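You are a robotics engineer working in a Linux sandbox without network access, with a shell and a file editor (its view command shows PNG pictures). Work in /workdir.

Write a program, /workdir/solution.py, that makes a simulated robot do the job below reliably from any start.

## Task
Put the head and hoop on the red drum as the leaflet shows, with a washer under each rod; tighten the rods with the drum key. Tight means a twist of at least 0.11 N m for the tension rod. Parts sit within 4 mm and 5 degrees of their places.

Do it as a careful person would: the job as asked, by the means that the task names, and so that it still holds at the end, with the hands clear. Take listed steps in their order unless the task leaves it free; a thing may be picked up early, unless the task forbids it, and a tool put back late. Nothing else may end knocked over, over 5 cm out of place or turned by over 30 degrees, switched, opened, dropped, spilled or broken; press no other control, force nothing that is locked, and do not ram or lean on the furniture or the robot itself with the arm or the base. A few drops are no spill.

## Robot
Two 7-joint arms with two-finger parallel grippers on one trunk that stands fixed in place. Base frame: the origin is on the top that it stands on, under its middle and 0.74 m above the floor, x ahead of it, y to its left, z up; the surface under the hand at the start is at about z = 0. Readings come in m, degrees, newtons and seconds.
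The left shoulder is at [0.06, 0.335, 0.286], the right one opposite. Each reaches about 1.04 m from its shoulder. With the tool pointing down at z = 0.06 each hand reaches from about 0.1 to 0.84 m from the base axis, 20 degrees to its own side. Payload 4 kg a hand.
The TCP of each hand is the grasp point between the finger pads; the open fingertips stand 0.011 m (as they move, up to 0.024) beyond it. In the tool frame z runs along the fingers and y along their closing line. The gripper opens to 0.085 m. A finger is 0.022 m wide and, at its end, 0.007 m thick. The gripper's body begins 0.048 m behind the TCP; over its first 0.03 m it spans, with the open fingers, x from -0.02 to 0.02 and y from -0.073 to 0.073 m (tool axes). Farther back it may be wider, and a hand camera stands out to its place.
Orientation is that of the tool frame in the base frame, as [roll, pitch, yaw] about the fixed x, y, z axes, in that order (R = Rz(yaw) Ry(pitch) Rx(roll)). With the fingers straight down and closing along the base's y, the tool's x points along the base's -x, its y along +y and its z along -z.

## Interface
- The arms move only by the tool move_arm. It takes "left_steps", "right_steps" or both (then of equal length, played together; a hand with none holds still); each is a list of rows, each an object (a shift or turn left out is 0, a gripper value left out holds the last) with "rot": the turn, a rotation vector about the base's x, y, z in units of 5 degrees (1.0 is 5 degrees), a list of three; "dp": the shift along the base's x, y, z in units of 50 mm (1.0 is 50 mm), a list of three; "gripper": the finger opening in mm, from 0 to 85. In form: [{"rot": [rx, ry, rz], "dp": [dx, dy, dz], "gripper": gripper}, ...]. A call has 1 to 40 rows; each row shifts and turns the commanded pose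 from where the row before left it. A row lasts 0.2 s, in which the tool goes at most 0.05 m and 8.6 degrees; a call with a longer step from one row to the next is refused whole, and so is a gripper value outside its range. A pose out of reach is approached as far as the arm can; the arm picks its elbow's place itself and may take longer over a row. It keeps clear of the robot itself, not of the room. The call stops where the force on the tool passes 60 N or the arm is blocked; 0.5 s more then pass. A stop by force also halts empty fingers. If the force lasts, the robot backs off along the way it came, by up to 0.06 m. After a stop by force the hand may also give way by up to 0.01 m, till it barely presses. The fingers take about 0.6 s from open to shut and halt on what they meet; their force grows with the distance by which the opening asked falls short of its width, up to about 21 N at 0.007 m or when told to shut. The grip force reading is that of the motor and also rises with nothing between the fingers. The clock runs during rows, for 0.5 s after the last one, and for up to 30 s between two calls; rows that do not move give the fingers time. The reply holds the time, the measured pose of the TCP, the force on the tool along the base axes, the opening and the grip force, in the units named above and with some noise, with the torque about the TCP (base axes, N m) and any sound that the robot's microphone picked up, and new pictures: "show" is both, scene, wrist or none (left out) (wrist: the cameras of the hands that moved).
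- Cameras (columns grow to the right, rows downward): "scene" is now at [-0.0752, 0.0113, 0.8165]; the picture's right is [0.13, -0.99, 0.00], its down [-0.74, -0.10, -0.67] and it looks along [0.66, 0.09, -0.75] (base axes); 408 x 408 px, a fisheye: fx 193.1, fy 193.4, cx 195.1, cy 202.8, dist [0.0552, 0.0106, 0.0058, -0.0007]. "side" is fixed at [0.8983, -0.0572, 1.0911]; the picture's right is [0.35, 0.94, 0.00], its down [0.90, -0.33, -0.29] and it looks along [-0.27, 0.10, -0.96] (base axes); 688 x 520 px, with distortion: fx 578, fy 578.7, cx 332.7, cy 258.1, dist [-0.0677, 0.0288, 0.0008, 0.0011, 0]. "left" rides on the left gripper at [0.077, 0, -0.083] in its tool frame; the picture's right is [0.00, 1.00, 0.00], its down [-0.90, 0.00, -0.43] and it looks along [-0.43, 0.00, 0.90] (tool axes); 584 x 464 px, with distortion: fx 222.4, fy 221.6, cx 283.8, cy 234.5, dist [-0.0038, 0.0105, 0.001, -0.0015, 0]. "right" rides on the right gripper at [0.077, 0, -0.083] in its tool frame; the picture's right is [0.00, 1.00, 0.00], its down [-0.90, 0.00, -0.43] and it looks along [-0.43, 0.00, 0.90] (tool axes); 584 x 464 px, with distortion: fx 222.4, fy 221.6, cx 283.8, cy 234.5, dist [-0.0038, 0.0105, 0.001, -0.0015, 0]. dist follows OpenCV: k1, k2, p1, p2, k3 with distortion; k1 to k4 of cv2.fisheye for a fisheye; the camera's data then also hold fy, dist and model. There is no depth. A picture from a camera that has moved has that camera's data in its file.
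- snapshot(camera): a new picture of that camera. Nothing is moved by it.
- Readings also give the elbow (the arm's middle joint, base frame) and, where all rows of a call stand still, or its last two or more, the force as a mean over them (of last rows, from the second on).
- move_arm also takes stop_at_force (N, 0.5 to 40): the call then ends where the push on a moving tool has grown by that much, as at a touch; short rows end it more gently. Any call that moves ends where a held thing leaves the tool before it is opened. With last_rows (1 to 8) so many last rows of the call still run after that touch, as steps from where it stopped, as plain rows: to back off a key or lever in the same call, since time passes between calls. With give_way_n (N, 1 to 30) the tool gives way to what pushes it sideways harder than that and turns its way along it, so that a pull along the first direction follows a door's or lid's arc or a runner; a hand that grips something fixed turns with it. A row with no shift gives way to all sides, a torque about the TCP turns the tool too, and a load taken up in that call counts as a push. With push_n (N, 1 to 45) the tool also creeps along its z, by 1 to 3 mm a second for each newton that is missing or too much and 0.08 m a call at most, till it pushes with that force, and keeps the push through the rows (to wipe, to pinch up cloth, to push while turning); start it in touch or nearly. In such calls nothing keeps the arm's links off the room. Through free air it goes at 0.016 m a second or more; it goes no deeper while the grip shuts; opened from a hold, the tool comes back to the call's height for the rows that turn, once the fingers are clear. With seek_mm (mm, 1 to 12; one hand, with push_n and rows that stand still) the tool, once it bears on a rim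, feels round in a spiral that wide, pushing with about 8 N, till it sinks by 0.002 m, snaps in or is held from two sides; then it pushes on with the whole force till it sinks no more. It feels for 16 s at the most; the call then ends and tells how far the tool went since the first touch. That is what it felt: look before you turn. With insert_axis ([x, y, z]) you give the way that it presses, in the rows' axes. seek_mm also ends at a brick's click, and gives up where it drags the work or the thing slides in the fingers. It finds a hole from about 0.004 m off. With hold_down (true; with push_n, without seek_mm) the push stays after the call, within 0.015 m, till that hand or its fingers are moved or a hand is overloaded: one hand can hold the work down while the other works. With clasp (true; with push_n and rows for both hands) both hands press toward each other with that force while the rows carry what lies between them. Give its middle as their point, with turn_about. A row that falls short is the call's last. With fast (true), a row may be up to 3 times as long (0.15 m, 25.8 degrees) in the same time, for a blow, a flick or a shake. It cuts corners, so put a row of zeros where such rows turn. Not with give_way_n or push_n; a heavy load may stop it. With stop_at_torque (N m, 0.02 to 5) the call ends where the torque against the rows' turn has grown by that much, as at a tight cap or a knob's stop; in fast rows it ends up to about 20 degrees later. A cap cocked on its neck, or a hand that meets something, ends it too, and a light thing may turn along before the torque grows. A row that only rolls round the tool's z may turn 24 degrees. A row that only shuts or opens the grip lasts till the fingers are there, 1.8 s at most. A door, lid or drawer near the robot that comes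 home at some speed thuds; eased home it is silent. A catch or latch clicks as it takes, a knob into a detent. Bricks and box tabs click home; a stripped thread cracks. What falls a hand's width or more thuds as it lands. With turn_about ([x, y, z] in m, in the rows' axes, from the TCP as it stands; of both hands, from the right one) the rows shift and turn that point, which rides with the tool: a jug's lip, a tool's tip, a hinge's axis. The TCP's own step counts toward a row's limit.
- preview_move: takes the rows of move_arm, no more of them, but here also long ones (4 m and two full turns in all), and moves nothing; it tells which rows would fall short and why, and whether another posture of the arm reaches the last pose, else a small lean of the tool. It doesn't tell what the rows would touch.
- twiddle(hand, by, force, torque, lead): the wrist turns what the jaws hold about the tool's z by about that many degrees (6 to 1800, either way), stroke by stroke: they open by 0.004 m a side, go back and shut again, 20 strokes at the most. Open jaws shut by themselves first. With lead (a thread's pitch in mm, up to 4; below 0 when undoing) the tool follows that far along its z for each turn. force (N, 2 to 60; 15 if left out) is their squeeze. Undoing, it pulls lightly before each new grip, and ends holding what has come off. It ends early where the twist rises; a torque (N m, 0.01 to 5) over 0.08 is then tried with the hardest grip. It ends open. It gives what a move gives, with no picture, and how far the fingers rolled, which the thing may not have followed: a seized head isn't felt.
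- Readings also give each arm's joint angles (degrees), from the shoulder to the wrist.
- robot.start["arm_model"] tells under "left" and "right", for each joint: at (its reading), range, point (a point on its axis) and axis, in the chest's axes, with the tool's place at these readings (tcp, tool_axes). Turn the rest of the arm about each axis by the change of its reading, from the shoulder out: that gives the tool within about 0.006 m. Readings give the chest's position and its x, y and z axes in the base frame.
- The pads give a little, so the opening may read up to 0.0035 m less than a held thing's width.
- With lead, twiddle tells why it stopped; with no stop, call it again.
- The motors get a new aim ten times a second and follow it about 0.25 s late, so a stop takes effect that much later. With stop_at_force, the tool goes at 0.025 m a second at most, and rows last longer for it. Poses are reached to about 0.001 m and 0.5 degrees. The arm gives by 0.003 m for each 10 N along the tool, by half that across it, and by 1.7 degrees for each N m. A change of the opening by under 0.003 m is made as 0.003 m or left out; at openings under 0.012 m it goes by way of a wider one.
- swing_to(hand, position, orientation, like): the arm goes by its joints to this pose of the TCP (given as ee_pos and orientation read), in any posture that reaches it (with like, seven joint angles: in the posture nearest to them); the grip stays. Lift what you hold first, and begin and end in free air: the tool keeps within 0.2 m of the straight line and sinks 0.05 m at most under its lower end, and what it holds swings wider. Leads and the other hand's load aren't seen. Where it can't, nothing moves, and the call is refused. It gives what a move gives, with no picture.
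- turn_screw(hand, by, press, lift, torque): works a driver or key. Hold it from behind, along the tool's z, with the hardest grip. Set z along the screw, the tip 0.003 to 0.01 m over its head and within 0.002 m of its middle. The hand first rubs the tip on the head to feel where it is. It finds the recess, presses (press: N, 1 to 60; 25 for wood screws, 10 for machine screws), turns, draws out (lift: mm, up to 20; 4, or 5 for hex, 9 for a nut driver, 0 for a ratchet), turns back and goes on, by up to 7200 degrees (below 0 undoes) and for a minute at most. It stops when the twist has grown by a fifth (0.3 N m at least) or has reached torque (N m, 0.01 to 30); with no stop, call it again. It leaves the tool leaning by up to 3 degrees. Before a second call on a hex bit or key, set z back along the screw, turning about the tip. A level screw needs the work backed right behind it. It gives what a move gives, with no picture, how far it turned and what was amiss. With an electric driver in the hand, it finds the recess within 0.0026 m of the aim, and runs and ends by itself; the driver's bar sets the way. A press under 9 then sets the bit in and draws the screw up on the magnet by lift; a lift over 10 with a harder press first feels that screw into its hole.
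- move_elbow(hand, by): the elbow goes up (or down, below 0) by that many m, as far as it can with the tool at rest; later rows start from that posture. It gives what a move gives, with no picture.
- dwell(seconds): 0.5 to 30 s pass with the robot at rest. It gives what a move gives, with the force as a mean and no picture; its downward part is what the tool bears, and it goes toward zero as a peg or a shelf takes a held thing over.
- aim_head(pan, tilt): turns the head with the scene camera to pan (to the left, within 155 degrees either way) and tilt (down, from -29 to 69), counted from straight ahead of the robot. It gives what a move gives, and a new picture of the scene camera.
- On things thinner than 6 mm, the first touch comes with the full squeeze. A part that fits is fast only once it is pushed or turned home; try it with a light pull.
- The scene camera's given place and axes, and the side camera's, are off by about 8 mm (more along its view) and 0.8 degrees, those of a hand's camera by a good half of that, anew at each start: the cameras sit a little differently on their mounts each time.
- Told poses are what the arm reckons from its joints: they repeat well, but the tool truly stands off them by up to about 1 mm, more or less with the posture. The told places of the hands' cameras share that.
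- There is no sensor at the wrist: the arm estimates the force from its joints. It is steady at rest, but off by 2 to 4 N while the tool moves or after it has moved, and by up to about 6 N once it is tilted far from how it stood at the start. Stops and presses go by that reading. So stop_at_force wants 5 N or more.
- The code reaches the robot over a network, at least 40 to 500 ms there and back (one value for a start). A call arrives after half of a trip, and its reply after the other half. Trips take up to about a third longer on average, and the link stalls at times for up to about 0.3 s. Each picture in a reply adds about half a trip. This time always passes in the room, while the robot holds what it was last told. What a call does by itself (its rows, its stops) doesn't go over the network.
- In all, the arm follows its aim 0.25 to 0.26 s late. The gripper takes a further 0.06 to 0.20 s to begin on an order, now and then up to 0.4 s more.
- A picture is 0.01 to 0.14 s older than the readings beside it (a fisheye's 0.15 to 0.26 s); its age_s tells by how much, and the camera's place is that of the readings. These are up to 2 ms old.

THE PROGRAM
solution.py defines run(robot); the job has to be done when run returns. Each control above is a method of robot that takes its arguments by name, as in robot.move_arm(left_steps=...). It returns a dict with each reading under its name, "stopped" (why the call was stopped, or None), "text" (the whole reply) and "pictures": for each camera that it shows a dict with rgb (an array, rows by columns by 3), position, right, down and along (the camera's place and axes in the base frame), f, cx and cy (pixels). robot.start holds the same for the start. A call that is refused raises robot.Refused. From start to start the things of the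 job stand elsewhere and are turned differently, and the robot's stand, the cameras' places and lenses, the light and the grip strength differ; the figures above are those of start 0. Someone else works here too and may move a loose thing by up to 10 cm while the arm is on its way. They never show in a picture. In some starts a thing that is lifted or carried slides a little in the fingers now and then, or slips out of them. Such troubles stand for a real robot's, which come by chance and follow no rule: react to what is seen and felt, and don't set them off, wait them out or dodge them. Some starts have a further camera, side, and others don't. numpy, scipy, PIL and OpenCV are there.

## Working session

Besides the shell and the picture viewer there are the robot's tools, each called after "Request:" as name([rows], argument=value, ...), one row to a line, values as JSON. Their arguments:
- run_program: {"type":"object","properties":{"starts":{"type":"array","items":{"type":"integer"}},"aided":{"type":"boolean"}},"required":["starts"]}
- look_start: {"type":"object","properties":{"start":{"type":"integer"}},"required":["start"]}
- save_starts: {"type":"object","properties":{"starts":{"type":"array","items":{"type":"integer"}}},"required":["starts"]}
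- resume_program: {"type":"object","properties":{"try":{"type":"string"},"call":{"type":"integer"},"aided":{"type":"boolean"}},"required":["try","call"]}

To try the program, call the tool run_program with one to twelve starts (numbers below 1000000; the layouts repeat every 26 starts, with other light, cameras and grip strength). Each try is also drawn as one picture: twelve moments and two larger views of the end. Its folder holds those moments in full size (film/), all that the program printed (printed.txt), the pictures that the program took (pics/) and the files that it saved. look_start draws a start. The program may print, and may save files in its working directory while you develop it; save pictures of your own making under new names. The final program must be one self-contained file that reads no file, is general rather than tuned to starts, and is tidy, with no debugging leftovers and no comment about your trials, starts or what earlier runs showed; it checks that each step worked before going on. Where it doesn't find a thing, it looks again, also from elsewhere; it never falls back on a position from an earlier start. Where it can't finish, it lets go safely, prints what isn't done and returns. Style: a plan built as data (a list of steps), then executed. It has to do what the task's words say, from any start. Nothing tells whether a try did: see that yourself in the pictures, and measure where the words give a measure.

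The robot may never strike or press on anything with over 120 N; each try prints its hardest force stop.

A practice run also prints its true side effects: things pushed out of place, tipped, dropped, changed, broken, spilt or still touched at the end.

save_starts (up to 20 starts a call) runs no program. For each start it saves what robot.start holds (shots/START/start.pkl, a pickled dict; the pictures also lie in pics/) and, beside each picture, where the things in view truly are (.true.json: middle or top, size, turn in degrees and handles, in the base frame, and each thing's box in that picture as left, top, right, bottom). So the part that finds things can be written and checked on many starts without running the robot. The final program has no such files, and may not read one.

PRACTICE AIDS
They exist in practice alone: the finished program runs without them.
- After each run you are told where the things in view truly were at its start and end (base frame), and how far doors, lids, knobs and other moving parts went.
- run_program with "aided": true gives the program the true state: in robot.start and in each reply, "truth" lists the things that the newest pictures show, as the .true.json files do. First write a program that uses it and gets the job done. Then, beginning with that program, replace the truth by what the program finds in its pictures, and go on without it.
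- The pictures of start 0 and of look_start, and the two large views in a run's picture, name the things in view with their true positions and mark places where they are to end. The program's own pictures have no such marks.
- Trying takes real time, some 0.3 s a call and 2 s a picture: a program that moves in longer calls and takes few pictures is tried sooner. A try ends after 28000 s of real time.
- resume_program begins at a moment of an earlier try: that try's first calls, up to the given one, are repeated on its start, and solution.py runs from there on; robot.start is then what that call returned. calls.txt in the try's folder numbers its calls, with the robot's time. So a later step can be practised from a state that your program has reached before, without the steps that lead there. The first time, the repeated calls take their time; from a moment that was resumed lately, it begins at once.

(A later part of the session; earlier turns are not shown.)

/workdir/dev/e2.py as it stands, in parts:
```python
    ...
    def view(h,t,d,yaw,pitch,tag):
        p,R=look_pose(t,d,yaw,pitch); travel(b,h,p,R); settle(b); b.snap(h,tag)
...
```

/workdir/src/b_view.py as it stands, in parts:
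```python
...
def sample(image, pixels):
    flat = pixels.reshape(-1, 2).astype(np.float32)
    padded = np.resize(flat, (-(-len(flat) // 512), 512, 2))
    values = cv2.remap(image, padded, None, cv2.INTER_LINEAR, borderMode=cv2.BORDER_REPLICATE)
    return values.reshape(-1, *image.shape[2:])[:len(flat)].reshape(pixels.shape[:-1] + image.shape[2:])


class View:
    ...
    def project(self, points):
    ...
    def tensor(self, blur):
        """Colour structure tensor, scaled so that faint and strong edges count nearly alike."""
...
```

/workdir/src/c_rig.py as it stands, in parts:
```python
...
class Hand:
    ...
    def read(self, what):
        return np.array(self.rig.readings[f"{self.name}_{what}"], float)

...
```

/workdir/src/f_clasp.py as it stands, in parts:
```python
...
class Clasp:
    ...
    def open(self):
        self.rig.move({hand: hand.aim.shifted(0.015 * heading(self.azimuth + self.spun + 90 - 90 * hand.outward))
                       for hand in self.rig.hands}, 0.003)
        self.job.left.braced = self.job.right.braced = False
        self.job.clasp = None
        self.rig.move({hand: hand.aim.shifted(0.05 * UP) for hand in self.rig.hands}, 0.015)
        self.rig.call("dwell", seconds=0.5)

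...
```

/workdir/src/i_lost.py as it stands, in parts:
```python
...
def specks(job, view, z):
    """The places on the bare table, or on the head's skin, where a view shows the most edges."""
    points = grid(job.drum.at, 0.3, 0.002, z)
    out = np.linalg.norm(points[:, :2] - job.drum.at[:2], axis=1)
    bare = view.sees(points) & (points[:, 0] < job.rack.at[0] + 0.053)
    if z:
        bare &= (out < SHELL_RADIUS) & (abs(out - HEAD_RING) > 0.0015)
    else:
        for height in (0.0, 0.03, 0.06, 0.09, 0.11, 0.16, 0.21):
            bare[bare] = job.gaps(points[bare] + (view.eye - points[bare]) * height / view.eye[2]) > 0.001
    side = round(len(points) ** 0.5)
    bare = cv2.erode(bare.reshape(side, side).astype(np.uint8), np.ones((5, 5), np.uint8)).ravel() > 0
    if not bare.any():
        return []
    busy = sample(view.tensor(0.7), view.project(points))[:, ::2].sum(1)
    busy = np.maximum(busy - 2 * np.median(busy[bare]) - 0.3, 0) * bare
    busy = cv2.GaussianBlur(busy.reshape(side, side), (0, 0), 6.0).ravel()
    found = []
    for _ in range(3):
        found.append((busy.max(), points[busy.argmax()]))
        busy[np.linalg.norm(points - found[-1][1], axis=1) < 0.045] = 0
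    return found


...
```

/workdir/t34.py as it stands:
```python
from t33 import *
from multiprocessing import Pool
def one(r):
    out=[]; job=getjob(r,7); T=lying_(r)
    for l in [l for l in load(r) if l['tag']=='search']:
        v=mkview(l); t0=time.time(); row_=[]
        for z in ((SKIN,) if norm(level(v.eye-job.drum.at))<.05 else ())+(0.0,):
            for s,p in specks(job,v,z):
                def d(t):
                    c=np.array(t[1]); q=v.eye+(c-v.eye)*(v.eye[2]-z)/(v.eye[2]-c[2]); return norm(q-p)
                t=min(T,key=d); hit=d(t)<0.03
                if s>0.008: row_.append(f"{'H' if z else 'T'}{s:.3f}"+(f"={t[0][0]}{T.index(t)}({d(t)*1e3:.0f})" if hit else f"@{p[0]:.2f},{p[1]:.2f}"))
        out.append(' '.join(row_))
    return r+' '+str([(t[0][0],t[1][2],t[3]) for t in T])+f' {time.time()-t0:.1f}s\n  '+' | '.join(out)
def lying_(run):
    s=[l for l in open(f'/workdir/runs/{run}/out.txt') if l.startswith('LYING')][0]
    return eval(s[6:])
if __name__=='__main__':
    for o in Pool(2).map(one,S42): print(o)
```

View /workdir/v/a.png

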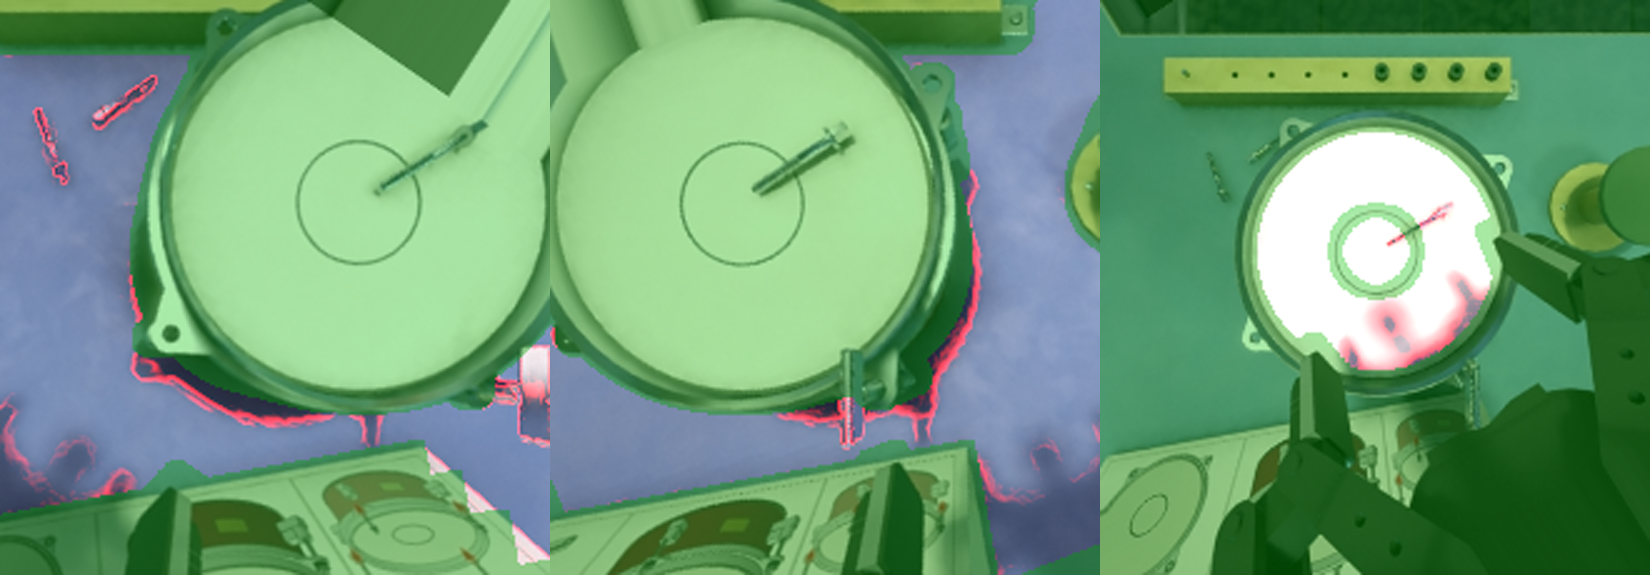

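```bash
cd /workdir && python3 - <<'EOF'
s=open('src/i_lost.py').read()
s=s.replace("for height in (0.0, 0.03, 0.06, 0.09, 0.11, 0.16, 0.21):","for height in np.arange(0.0, 0.25, 0.022):")
s=s.replace('''    busy = sample(view.tensor(0.7), view.project(points))[:, ::2].sum(1)
    busy = np.maximum(busy - 2 * np.median(busy[bare]) - 0.3, 0) * bare
''','''    plain = np.log(cv2.medianBlur(np.ascontiguousarray(view.picture["rgb"]), 11) + np.float32(15))
    fine = abs(cv2.GaussianBlur(view.log - plain, (0, 0), 0.6).mean(2))
    busy = sample(cv2.GaussianBlur(np.minimum(fine, 0.2), (0, 0), 1.0), view.project(points))
    busy = np.maximum(busy - 2 * np.median(busy[bare]) - 0.01, 0) * bare
''')
s=s.replace("where a view shows the most edges","where a view shows the most fine detail")
open('src/i_lost.py','w').write(s)
s=open('t34.py').read()
s=s.replace("if s>0.008: row_","s*=1000\n                if s>0.6: row_").replace("{s:.3f}","{s:.1f}")
open('t34.py','w').write(s)
EOF
python3 t34.py | sed 's/\([^0-9]\)0\.\([0-9]\)/\1.\2/g'
```

```text
042_start0 [('r', .106, 87), ('r', .004, 87), ('r', .004, 87), ('r', .004, 87), ('k', .114, 0)] .8s
  T68.7@.41,-.27 T43.9=r1(18) T40.6=k4(13) | T38.0=r2(13) T23.3=r1(6) T20.6=r3(16) | T53.5=r3(0) T39.6=r1(14) T25.8=r2(18) | T38.0=r3(16) T30.8=r2(10) T27.8=r1(11) | T37.2=r2(17) T25.6=r3(21) T12.1=r1(26) | T47.6=k4(25) T12.3@.44,.17 T12.2@.38,-.13 | H27.9=r0(15) H12.0@.52,-.06 H9.2@.43,-.03 T36.6=r3(15) T29.2=r1(15) T17.9=k4(16)
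042_start1 [('r', .004, 87), ('r', .007, 95), ('r', .004, 87), ('r', .004, 87), ('k', .007, 99)] .7s
  T59.7=k4(9) T39.5=r0(10) T21.3@.38,.01 | T43.8=r2(2) T29.4=r0(7) T10.7@.60,.22 | T37.9=r2(1) T6.3=r1(23) T6.1@.58,-.10 | H9.7@.43,-.01 H7.5@.49,.07 H3.9@.46,.02 T66.5=k4(7) T46.7=r0(15) T9.8@.35,.10 | T40.9=r1(10) T16.0=r2(27) T3.7@.59,.21 | T47.0=r2(9) T11.4@.65,-.04 T9.5=k4(25) | T57.1=k4(3) T14.2@.38,.03 T10.4@.37,.07
042_start2 [('r', .132, 0), ('r', .03, 0), ('r', .03, 0), ('r', .018, 122), ('k', .114, 0)] .7s
  T9.2@.41,.03 T8.7@.42,-.25 T4.7@.39,-.07 | T31.4=k4(29) T3.1@.56,.15 T2.7@.45,.06 | T16.2=r3(3) T4.0@.60,.04 T3.4@.65,.04 | T50.5=k4(15) T19.4=r3(9) T15.4@.53,.10 | T51.8=k4(4) T10.4@.65,.18 T3.5@.57,.17 | T6.7@.40,-.12 T5.8@.43,.15 T5.6@.40,-.16 | H31.9=r0(3) H11.1@.44,-.04 H3.5@.47,-.07 T50.2=k4(11) T6.9@.63,-.20 T5.8@.38,-.18
042_start3 [('r', .004, 87), ('r', .004, 87), ('r', .004, 87), ('r', .03, 0), ('k', .122, 0)] .9s
  T48.8=r1(17) T9.3@.36,-.04 T4.3@.44,.11 | T47.1=r1(9) T22.4=r2(13) T6.8@.63,.11 | T57.6=r0(6) T25.3@.63,.11 T14.1=r2(8) | T35.7=r1(7) T25.2=r2(17) T14.0=r2(28) | T26.8=r2(21) T17.0=r2(25) T5.4@.51,-.13 | T7.8@.36,-.04 T5.7@.32,-.13 T5.4@.37,.03 | H24.0=k4(5) H10.6@.48,-.07 H8.5@.43,.01 T8.8@.36,-.10 T5.4@.32,-.06 T3.3@.33,-.01
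042_start4 [('r', .004, 87), ('r', .004, 87), ('r', .03, 0), ('r', .03, 1), ('k', .122, 0)] .8s
  T46.1=r1(20) T12.1=r1(26) T8.0@.31,-.04 | T34.3=r0(19) T23.8=r1(10) T7.7@.62,.04 | T32.5=r1(15) T31.5=r0(14) T2.5=r2(27) | T25.7=r1(11) T16.0=r0(12) T4.2@.57,.10 | T15.0=r1(13) T1.8@.41,-.14 T.9@.45,-.17 | T5.0@.31,-.04 T4.3@.17,-.17 T3.1@.44,-.15 | H23.1=k4(19) H16.8=k4(28) H8.5@.38,-.01 T21.8=r1(23) T10.7=r1(24) T5.6@.29,-.09
042_start5 [('r', .106, 87), ('r', .004, 87), ('r', .004, 87), ('r', .03, 0), ('k', .109, 99)] .7s
  T18.2=r2(23) T14.6@.42,-.00 T12.2@.45,-.27 | T33.7=r2(7) T5.4@.47,.05 T4.2@.63,-.26 | T23.1=r2(8) T2.2@.63,.06 T.9@.59,.05 | T35.2=r2(9) T3.2@.66,-.11 T2.8@.63,-.02 | T6.0@.62,.15 T3.9@.43,-.17 T3.8@.57,-.24 | T8.9@.43,.13 T5.1@.43,-.16 T3.3@.48,-.18 | H42.4=k4(10) H30.7=r0(15) H14.5@.53,-.11 T3.5@.41,-.20 T3.0@.31,.11 T2.0@.36,-.06
042_start6 [('r', .004, 87), ('r', .004, 87), ('r', .034, 85), ('r', .004, 87), ('k', .122, 0)] .6s
  T11.6@.35,-.00 T9.0@.30,.18 T5.6@.36,-.11 | T38.4=r1(19) T28.6=r0(10) T4.9@.53,-.19 | T45.2=r1(18) T27.7=r0(5) T25.4=r3(11) | H62.7=k4(6) H9.9@.57,-.03 H8.2@.40,.02 T14.4@.40,.20 T6.4@.32,-.26 T4.9@.35,.14 | T46.4=r0(9) T44.4=r1(16) T8.8=r2(29) | T41.1=r1(20) T38.1=r0(14) T18.2=r3(13) | T28.6@.35,.05 T16.1@.43,.28 T3.9@.32,-.26
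042_start7 [('r', .106, 86), ('r', .03, 0), ('r', .004, 87), ('r', .034, 87), ('k', .109, 99)] .7s
  T8.8@.41,-.25 T7.3@.39,.05 T2.5@.35,-.26 | T12.2=r2(26) T6.0@.60,-.25 T4.0@.44,.08 | T32.7=r2(17) T3.1@.63,.02 T1.1=r2(29) | T30.7=r2(18) T5.4=r2(28) T4.7@.56,-.17 | T32.3=r2(13) T5.7@.40,-.14 T5.1@.59,.17 | T7.7@.40,-.12 T7.5@.41,.16 T5.1@.37,-.02 | H44.1=k4(3) H28.0=r0(15) H11.0@.45,-.04 T6.5@.38,-.17 T4.8@.36,-.13 T4.7@.63,-.16
042_start22 [('r', .106, 87), ('r', -.736, 87), ('r', .004, 87), ('r', .004, 87), ('k', .114, 0)] .7s
  T54.1=k4(3) T13.2@.46,-.28 T7.7@.37,.07 | T28.5=r2(13) T27.0=r3(21) T5.4@.53,.14 | T29.1=r2(17) T27.5=r3(16) T5.0=r2(30) | H22.5=r0(9) H9.1@.43,-.00 H4.9@.49,.09 T59.9=k4(21) T38.6=k4(30) T4.8@.39,-.16 | T40.0=r2(12) T39.5=r3(18) T4.2@.64,.02 | T9.1=k4(6) T2.4@.55,-.19 T1.5@.49,-.11 | T14.7@.38,.06 T10.4@.44,-.10 T5.5@.38,.16
042_start23 [('r', -.736, 87), ('r', .03, 0), ('k', .122, 0), ('r', .004, 87)] .8s
  T15.5@.47,-.21 T8.3@.36,.08 T5.2@.23,.19 | T3.0@.52,.16 T2.2@.54,.25 T1.1@.30,-.13 | T4.1@.37,-.16 T3.6@.64,.10 T1.8@.63,.04 | H26.7=k2(15) H7.3@.42,.01 H4.5@.45,.05 T14.6@.43,.19 T10.4@.43,-.13 T9.3@.33,.10 | T5.6@.64,.03 | T2.4@.54,.27 T1.6@.48,-.09 T1.6@.55,-.18 | T56.1@.50,.31 T15.1@.37,.07 T6.4@.37,.17
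042_start24 [('r', .008, 80), ('r', .004, 87), ('r', .004, 87), ('r', .004, 87), ('k', .122, 0)] .6s
  T37.5=r3(14) T33.1=r1(15) T8.6=r2(30) | T51.2=r2(5) T31.8=r1(7) T28.8=r3(19) | T48.3=r2(4) T33.7=r1(11) T30.7=r3(12) | H69.3=k4(6) H8.7@.38,.01 H7.9@.49,-.04 T26.7=r3(22) T4.9@.25,-.21 T2.9@.29,.07 | T57.1=r2(5) T43.6=r1(17) T29.3=r3(17) | T32.2=r3(21) T25.4=r2(22) T2.9@.62,.05 | T6.1@.31,.04 T5.5@.28,-.10 T5.0@.43,-.10
042_start25 [('r', .132, 0), ('r', .004, 87), ('r', .03, 0), ('r', -.736, 87), ('k', .122, 0)] .7s
  T19.8@.42,.00 T17.9=r1(19) T16.5@.41,-.06 | T38.4@.62,-.27 T11.1=r1(15) T3.3@.66,.02 | T2.2@.64,.04 | T7.3@.58,.12 T1.2@.41,.19 T1.0=r1(19) | T5.5@.62,.18 T.6@.57,-.22 | T17.6@.44,.15 T15.0@.55,.22 T6.8@.41,-.02 | H34.2=r0(3) H33.6=k4(17) H6.0@.46,-.02 T4.2@.42,-.18 T2.7@.42,.09 T2.5@.37,-.06
```

```bash
cd /workdir && wc -l src/*.py && cat mk.sh && cat src/a_base.py src/b_view.py
```

```text
  160 src/a_base.py
  157 src/b_view.py
  218 src/c_rig.py
  178 src/d_find.py
  152 src/e_job.py
  247 src/f_clasp.py
  265 src/g_small.py
  254 src/h_key.py
   78 src/i_lost.py
   30 src/y_plan.py
   62 src/z_run.py
 1801 total
#!/bin/bash
# mk.sh [dev files...] : build solution.py
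cd /workdir; cat src/*.py "$@" > solution.py; python3 -c "import ast;ast.parse(open('/workdir/solution.py').read())"
"""Assemble the red drum: head, hoop, four washers, four rods, then tighten with the key.

Lengths are in metres and angles in degrees, in the robot's base frame. Everything is
found with the two hand cameras, by fitting outlines of the parts to the pictures.
"""
from dataclasses import dataclass
from itertools import product

import cv2
import numpy as np
from scipy.ndimage import gaussian_filter1d
from scipy.optimize import least_squares, minimize
from scipy.spatial.transform import Rotation

UP = np.array([0.0, 0.0, 1.0])

# The robot.
CAMERA_AT, CAMERA_PITCH = np.array([0.077, 0.0, -0.083]), 25.5
FINGER_HALF, WIDE_OPEN = 0.011, 0.085
WRIST, REACH, WRIST_END = 0.309, 0.729, 170.0
CRUISE, USUAL_POSTURE = 0.21, [-35, 20, -30, 80, 10, 80, 0]

# Shapes of the parts. A (radius, height) pair is a circular edge, measured from the part's foot.
SHELL_RIM = ((0.1000, 0.0965), (0.0918, 0.0965))
SHELL_RADIUS, SHELL_TOP = 0.100, 0.100
LUG_CIRCLE, LUG_TOP, LUG_RADIUS, LUG_MOUTH = 0.122, 0.063, 0.0082, 0.0038
HEAD_RING, HEAD_LINE, HEAD_TALL, HEAD_RADIUS = 0.0327, 0.0013, 0.0175, 0.1085
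STAND_RADIUS, HEAD_ON_STAND, HEAD_SEAT, HOOP_SEAT, HOOP_LOOSE = 0.050, 0.060, 0.084, 0.083, 0.0847
HOOP_LIP = (0.1092, 0.0283)
HOOP_INNER_TOP, HOOP_INNER_FOOT = (0.1040, 0.0262), (0.1040, 0.0080)
EAR_TOP, EAR_HOLE, EAR_ROUND = 0.0110, 0.0050, 0.0100
LEAFLET_FACE = np.array([(0.0, -0.21, 0.0), (0.0, 0.21, 0.0), (-0.135, 0.21, 0.265), (-0.135, -0.21, 0.265)])
RACK_TOP, RACK_HALF, RACK_ENDS, RACK_PITCH, KEY_SLOT = 0.030, 0.018, (-0.02, 0.34), 0.038, 0.315
WASHER_RADIUS, WASHER_TALL, WASHER_BORE = 0.0071, 0.008, 0.0030
ROD_LONG, ROD_SQUARE, ROD_COLLAR, ROD_SEAT, ROD_PITCH = 0.060, 0.0051, (0.00545, 0.051), 0.060, 0.00106
KEY_TALL, KEY_WING, KEY_SOCKET = 0.040, (0.046, 0.007, 0.015), 0.008
EAR_SEAT = HOOP_SEAT + EAR_TOP


class Trouble(Exception):
    """A step did not come out as it should."""


# ---------------------------------------------------------------- geometry

def heading(angle):
    """Level unit vector(s) at this angle from the base's x."""
    a = np.radians(angle)
    return np.stack([np.cos(a), np.sin(a), np.zeros_like(a)], -1)


def bearing(vector):
    return float(np.degrees(np.arctan2(vector[1], vector[0])))


def wrap(angle, period=360.0):
    return (angle + period / 2) % period - period / 2


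def norm(vector):
    return float(np.linalg.norm(vector))


def level(point, z=0.0):
    return np.array([point[0], point[1], z])


def turn(rotvec):
    return Rotation.from_rotvec(rotvec, degrees=True).as_matrix()


def rotvec(matrix):
    return Rotation.from_matrix(matrix).as_rotvec(degrees=True)


def tool_axes(camera_side, lean=0.0, toward=0.0):
    """Fingers down, the camera on the side `camera_side`, the wrist leaning `toward` a heading."""
    return turn(lean * heading(toward + 90)) @ turn(camera_side * UP) @ np.diag([1.0, -1.0, -1.0])


def side_and_lean(axes):
    """The camera's side and the lean (a level rotation vector) of tool axes."""
    across = np.cross(-UP, axes[:, 2])
    lean = across / max(norm(across), 1e-9) * np.degrees(np.arctan2(norm(across), -axes[2, 2]))
    return bearing(turn(-lean) @ axes[:, 0]), lean


@dataclass
class Pose:
    """Place and axes of a tool."""
    at: np.ndarray
    axes: np.ndarray

    @property
    def side(self):
        return side_and_lean(self.axes)[0]

    def shifted(self, shift):
        return Pose(self.at + shift, self.axes)

    def turned(self, angle, about):
        spin = turn(angle * UP)
        return Pose(about + spin @ (self.at - about), spin @ self.axes)

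    def point(self, in_tool):
        return self.at + np.asarray(in_tool) @ self.axes.T


def pose_with(in_tool, at, axes):
    """The pose that brings a point of the tool to a place."""
    return Pose(np.asarray(at, float) - axes @ in_tool, axes)


def viewpoint(eye, side, pitch=0.0):
    """The camera at `eye`, looking down, or by `pitch` back toward its fingers."""
    return pose_with(CAMERA_AT, eye, tool_axes(side, pitch - CAMERA_PITCH, side))


def fingertip(opening):
    """How far the fingertips stand beyond the TCP at this opening."""
    return 0.011 + 0.95 * (np.sqrt(0.05715 ** 2 - (opening / 2 - 0.0049) ** 2) - 0.043)


# An outline is an array of rows (x, y, z, tx, ty, tz): points on edges, with their tangents.

def arc(radius, z, count=90, start=0.0, end=360.0, centre=(0.0, 0.0)):
    angles = start + (end - start) * (np.arange(count) + 0.5) / count
    return np.hstack([level(centre, z) + radius * heading(angles), heading(angles + 90)])


def segment(a, b, count=8):
    a, b = np.array(a, float), np.array(b, float)
    points = a + np.outer((np.arange(count) + 0.5) / count, b - a)
    return np.hstack([points, np.tile((b - a) / norm(b - a), (count, 1))])


def post(eye, radius, low, high):
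    """The edges of an upright cylinder, as seen from `eye`."""
    toward = bearing(eye)
    sides = [segment(foot + low * UP, foot + high * UP, int((high - low) / 0.0015))
             for foot in radius * heading(toward + np.array([90, -90]))]
    return np.vstack([arc(radius, high, 28), arc(radius, low, 14, toward - 90, toward + 90), *sides])


def block(eye, size, top, rounding):
    """The silhouette of an upright box with rounded edges, as seen from `eye`."""
    half, centre, edges = np.diag(np.array(size) / 2 - rounding), (top - size[2] / 2) * UP, []
    for k, s, t in product(range(3), (1, -1), (1, -1)):
        along, a, b = half[k], s * half[k - 1], t * half[k - 2]
        sight = eye - centre - a - b
        if (sight @ a) * (sight @ b) < 0:
            out = np.cross(along, sight)
            middle = centre + a + b + rounding * out / norm(out) * np.sign(out @ (a + b))
            edges.append(segment(middle - along, middle + along, 5 + int(size[k] / 0.004)))
    return np.vstack(edges)


def placed(outline, origin, yaw=0.0, tilt=(0.0, 0.0)):
    axes = turn([tilt[0], tilt[1], 0.0]) @ turn(yaw * UP)
    return np.hstack([outline[:, :3] @ axes.T + origin, outline[:, 3:] @ axes.T])


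# ---------------------------------------------------------------- pictures

def sample(image, pixels):
    flat = pixels.reshape(-1, 2).astype(np.float32)
    padded = np.resize(flat, (-(-len(flat) // 512), 512, 2))
    values = cv2.remap(image, padded, None, cv2.INTER_LINEAR, borderMode=cv2.BORDER_REPLICATE)
    return values.reshape(-1, *image.shape[2:])[:len(flat)].reshape(pixels.shape[:-1] + image.shape[2:])


class View:
    """A hand camera's picture with the place it was taken from."""

    def __init__(self, picture, pose, opening, mount):
        self.picture, self.pose, self.opening = picture, pose, opening
        self.rgb = picture["rgb"].astype(np.float32)
        self.log = np.log(self.rgb + 15)
        told = np.array([picture["right"], picture["down"], picture["along"]], float).T
        self.told = np.array(picture["position"], float), Rotation.from_matrix(told).as_matrix()
        self.tensors = {}
        self.remount(mount)
        self.open_sight = self.outside_gripper()

    def remount(self, mount):
        """Correct the told camera pose by a shift and a turn (rad) in the camera's axes."""
        place, axes = self.told
        self.eye = place + axes @ mount[:3]
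        self.frame = axes @ Rotation.from_rotvec(mount[3:]).as_matrix()

    def project(self, points):
        c = (points - self.eye) @ self.frame
        depth = np.maximum(c[..., 2], 1e-3)
        x, y = np.clip(c[..., 0] / depth, -3, 3), np.clip(c[..., 1] / depth, -3, 3)
        k1, k2, p1, p2, k3 = self.picture["dist"]
        r2 = x * x + y * y
        flat = np.minimum(r2, 3.2)
        gain = 1 + flat * (k1 + flat * (k2 + flat * k3))
        u = x * gain + 2 * p1 * x * y + p2 * (r2 + 2 * x * x)
        v = y * gain + p1 * (r2 + 2 * y * y) + 2 * p2 * x * y
        p = self.picture
        return np.stack([p["f"] * u + p["cx"], p["fy"] * v + p["cy"]], -1)

    def outside_gripper(self):
        """Mask of the pixels that the hand's own gripper leaves free."""
        half, tip = self.opening / 2, fingertip(self.opening)
        finger = [(0.0125, half - 0.001, tip + 0.001), (0.0125, half + 0.009, tip + 0.001),
                  (0.0135, half - 0.001, tip - 0.04), (0.0135, half + 0.014, tip - 0.03)]
        links = [(0.02, half, tip - 0.04), (0.015, half + 0.022, tip - 0.036), (0.012, half / 2 + 0.044, -0.03),
                 (0.012, half / 2 + 0.044, -0.065), (0.02, 0.011, -0.056), (0.02, 0.03, -0.07)]
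        palm = [(0.019, 0.0, -0.05), (0.019, 0.03, -0.05), (0.035, 0.0, -0.078), (0.035, 0.03, -0.078)]
        mask = np.zeros(self.rgb.shape[:2], np.uint8)
        mask[4:-4, 4:-4] = 1
        for corners in (finger, links, palm):
            for side in (1, -1):
                body = np.array([(x * s, y * side, z) for x, y, z in corners for s in (1, -1)])
                pixels = self.project(self.pose.point(body)).astype(np.int32)
                cv2.fillConvexPoly(mask, cv2.convexHull(pixels), 0)
        return cv2.erode(mask, np.ones((3, 3), np.uint8)).astype(np.float32)

    def sees(self, points):
        return sample(self.open_sight, self.project(points)) > 0.99

    def trace(self, outline):
        """Pixels of an outline and its unit normals in the picture."""
        pixels = self.project(outline[..., :3])
        along = self.project(outline[..., :3] + 2e-4 * outline[..., 3:]) - pixels
        along /= np.linalg.norm(along, axis=-1, keepdims=True) + 1e-12
        return pixels, np.stack([along[..., 1], -along[..., 0]], -1)

    def tensor(self, blur):
        """Colour structure tensor, scaled so that faint and strong edges count nearly alike."""
        if blur not in self.tensors:
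            smooth = cv2.GaussianBlur(self.log, (0, 0), blur)
            gx, gy = (cv2.Scharr(smooth, -1, *d) * (blur + 0.7) / 32 for d in ((1, 0), (0, 1)))
            parts = np.dstack([(gx * gx).sum(2), (gx * gy).sum(2), (gy * gy).sum(2)])
            size = np.sqrt(parts[..., 0] + parts[..., 2])
            floor = 0.04 + 0.6 * cv2.dilate(size, np.ones((3, 3), np.uint8))
            self.tensors[blur] = parts / ((size + 1e-4) * floor)[..., None] * self.open_sight[..., None]
        return self.tensors[blur]

    def edges(self, outline, blur=0.7):
        """For each outline point, about 1 on an edge that runs its way, and 0 on average elsewhere."""
        pixels, n = self.trace(outline)
        t = sample(self.tensor(blur), pixels)
        across = t[..., 0] * n[..., 0] ** 2 + 2 * t[..., 1] * n[..., 0] * n[..., 1] + t[..., 2] * n[..., 1] ** 2
        whole = t[..., 0] + t[..., 2]
        return across * (across / (whole + 1e-6)) ** 2 - 0.31 * whole

    def colours(self, points):
        return sample(self.rgb, self.project(points))

    def dark_line(self, outline, reach, width):
        """Where a dark line of this width crosses the outline's normals, within `reach` pixels."""
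        pixels, normals = self.trace(outline)
        depth = np.median((outline[:, :3] - self.eye) @ self.frame[:, 2])
        blur = np.clip(2.0 * self.picture["f"] * width / depth, 3.5, 10.0)
        steps = np.arange(-reach - 6, reach + 6.01, 0.25)
        across = sample(self.log.mean(2), pixels[:, None] + normals[:, None] * steps[:, None])
        ridge = gaussian_filter1d(across, blur, axis=1, order=2, mode="nearest") * blur ** 2
        rows, best = np.arange(len(ridge)), ridge[:, 26:-26].argmax(1) + 26
        a, b, c = (ridge[rows, best + k] for k in (-1, 0, 1))
        offset = steps[best] + 0.125 * (a - c) / np.minimum(a - 2 * b + c, -1e-9)
        good = self.sees(outline[:, :3]) & (abs(offset) < reach - 0.6) & (b > 0.01)
        return pixels + normals * offset[:, None], normals, good


def agreement(views, outline_in, blur=0.7):
    """Mean edge response of `outline_in(view)` over the points that the views see."""
    total, count = 0.0, 0
    for view in views:
        outline = outline_in(view)
        total += view.edges(outline, blur).sum()
        count += view.sees(outline[:, :3]).sum()
    return total / max(count, 1)


def fit(views, model, guess, steps, blurs=(1.5, 0.7)):
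    """Move `guess` so that the outlines `model(values, view)` lie on edges; also give the match."""
    values, steps = np.array(guess, float), np.array(steps, float)
    for blur in blurs:
        def cost(change):
            moved = values + change * steps
            return -sum(view.edges(model(moved, view), blur).sum() for view in views)
        simplex = np.vstack([np.zeros(len(values)), np.eye(len(values)) * blur])
        found = minimize(cost, simplex[0], method="Nelder-Mead",
                         options={"initial_simplex": simplex, "xatol": 0.03, "fatol": 0.02, "maxfev": 500})
        values = values + found.x * steps
    return values, agreement(views, lambda view: model(values, view))


def grid(centre, reach, step, z=0.0):
    """Level grid of points within `reach` (one value, or one each for x and y) of a centre."""
    rx, ry = np.broadcast_to(reach, 2)
    xs, ys = (np.arange(-round(r / step), round(r / step) + 1) * step for r in (rx, ry))
    return level(centre, z) + np.stack(np.meshgrid(xs, ys, [0.0], indexing="ij"), -1).reshape(-1, 3)


def search(views, outline, origins, blur, count=1):
    """The origins, well apart and best first, at which an outline meets the most edges."""
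    shifts = np.hstack([origins, np.zeros_like(origins)])
    scores = np.concatenate([sum(view.edges(outline + part[:, None], blur).sum(1) for view in views)
                             for part in np.array_split(shifts, -(-len(shifts) // 500))])
    best = []
    for _ in range(count):
        best.append(origins[scores.argmax()])
        scores[np.linalg.norm(origins - best[-1], axis=1) < 0.012] = -np.inf
    return best


def unhidden(outline, view, centre, discs):
    """The outline without the points that level discs (radius, z) around `centre` hide from a view."""
    points, keep = outline[:, :3], np.ones(len(outline), bool)
    for radius, z in discs:
        crossing = points + (view.eye - points) * ((z - points[:, 2]) / (view.eye[2] - points[:, 2]))[:, None]
        keep &= (points[:, 2] > z - 0.0005) | (np.linalg.norm(crossing[:, :2] - centre[:2], axis=1) > radius)
    return outline[keep]
```

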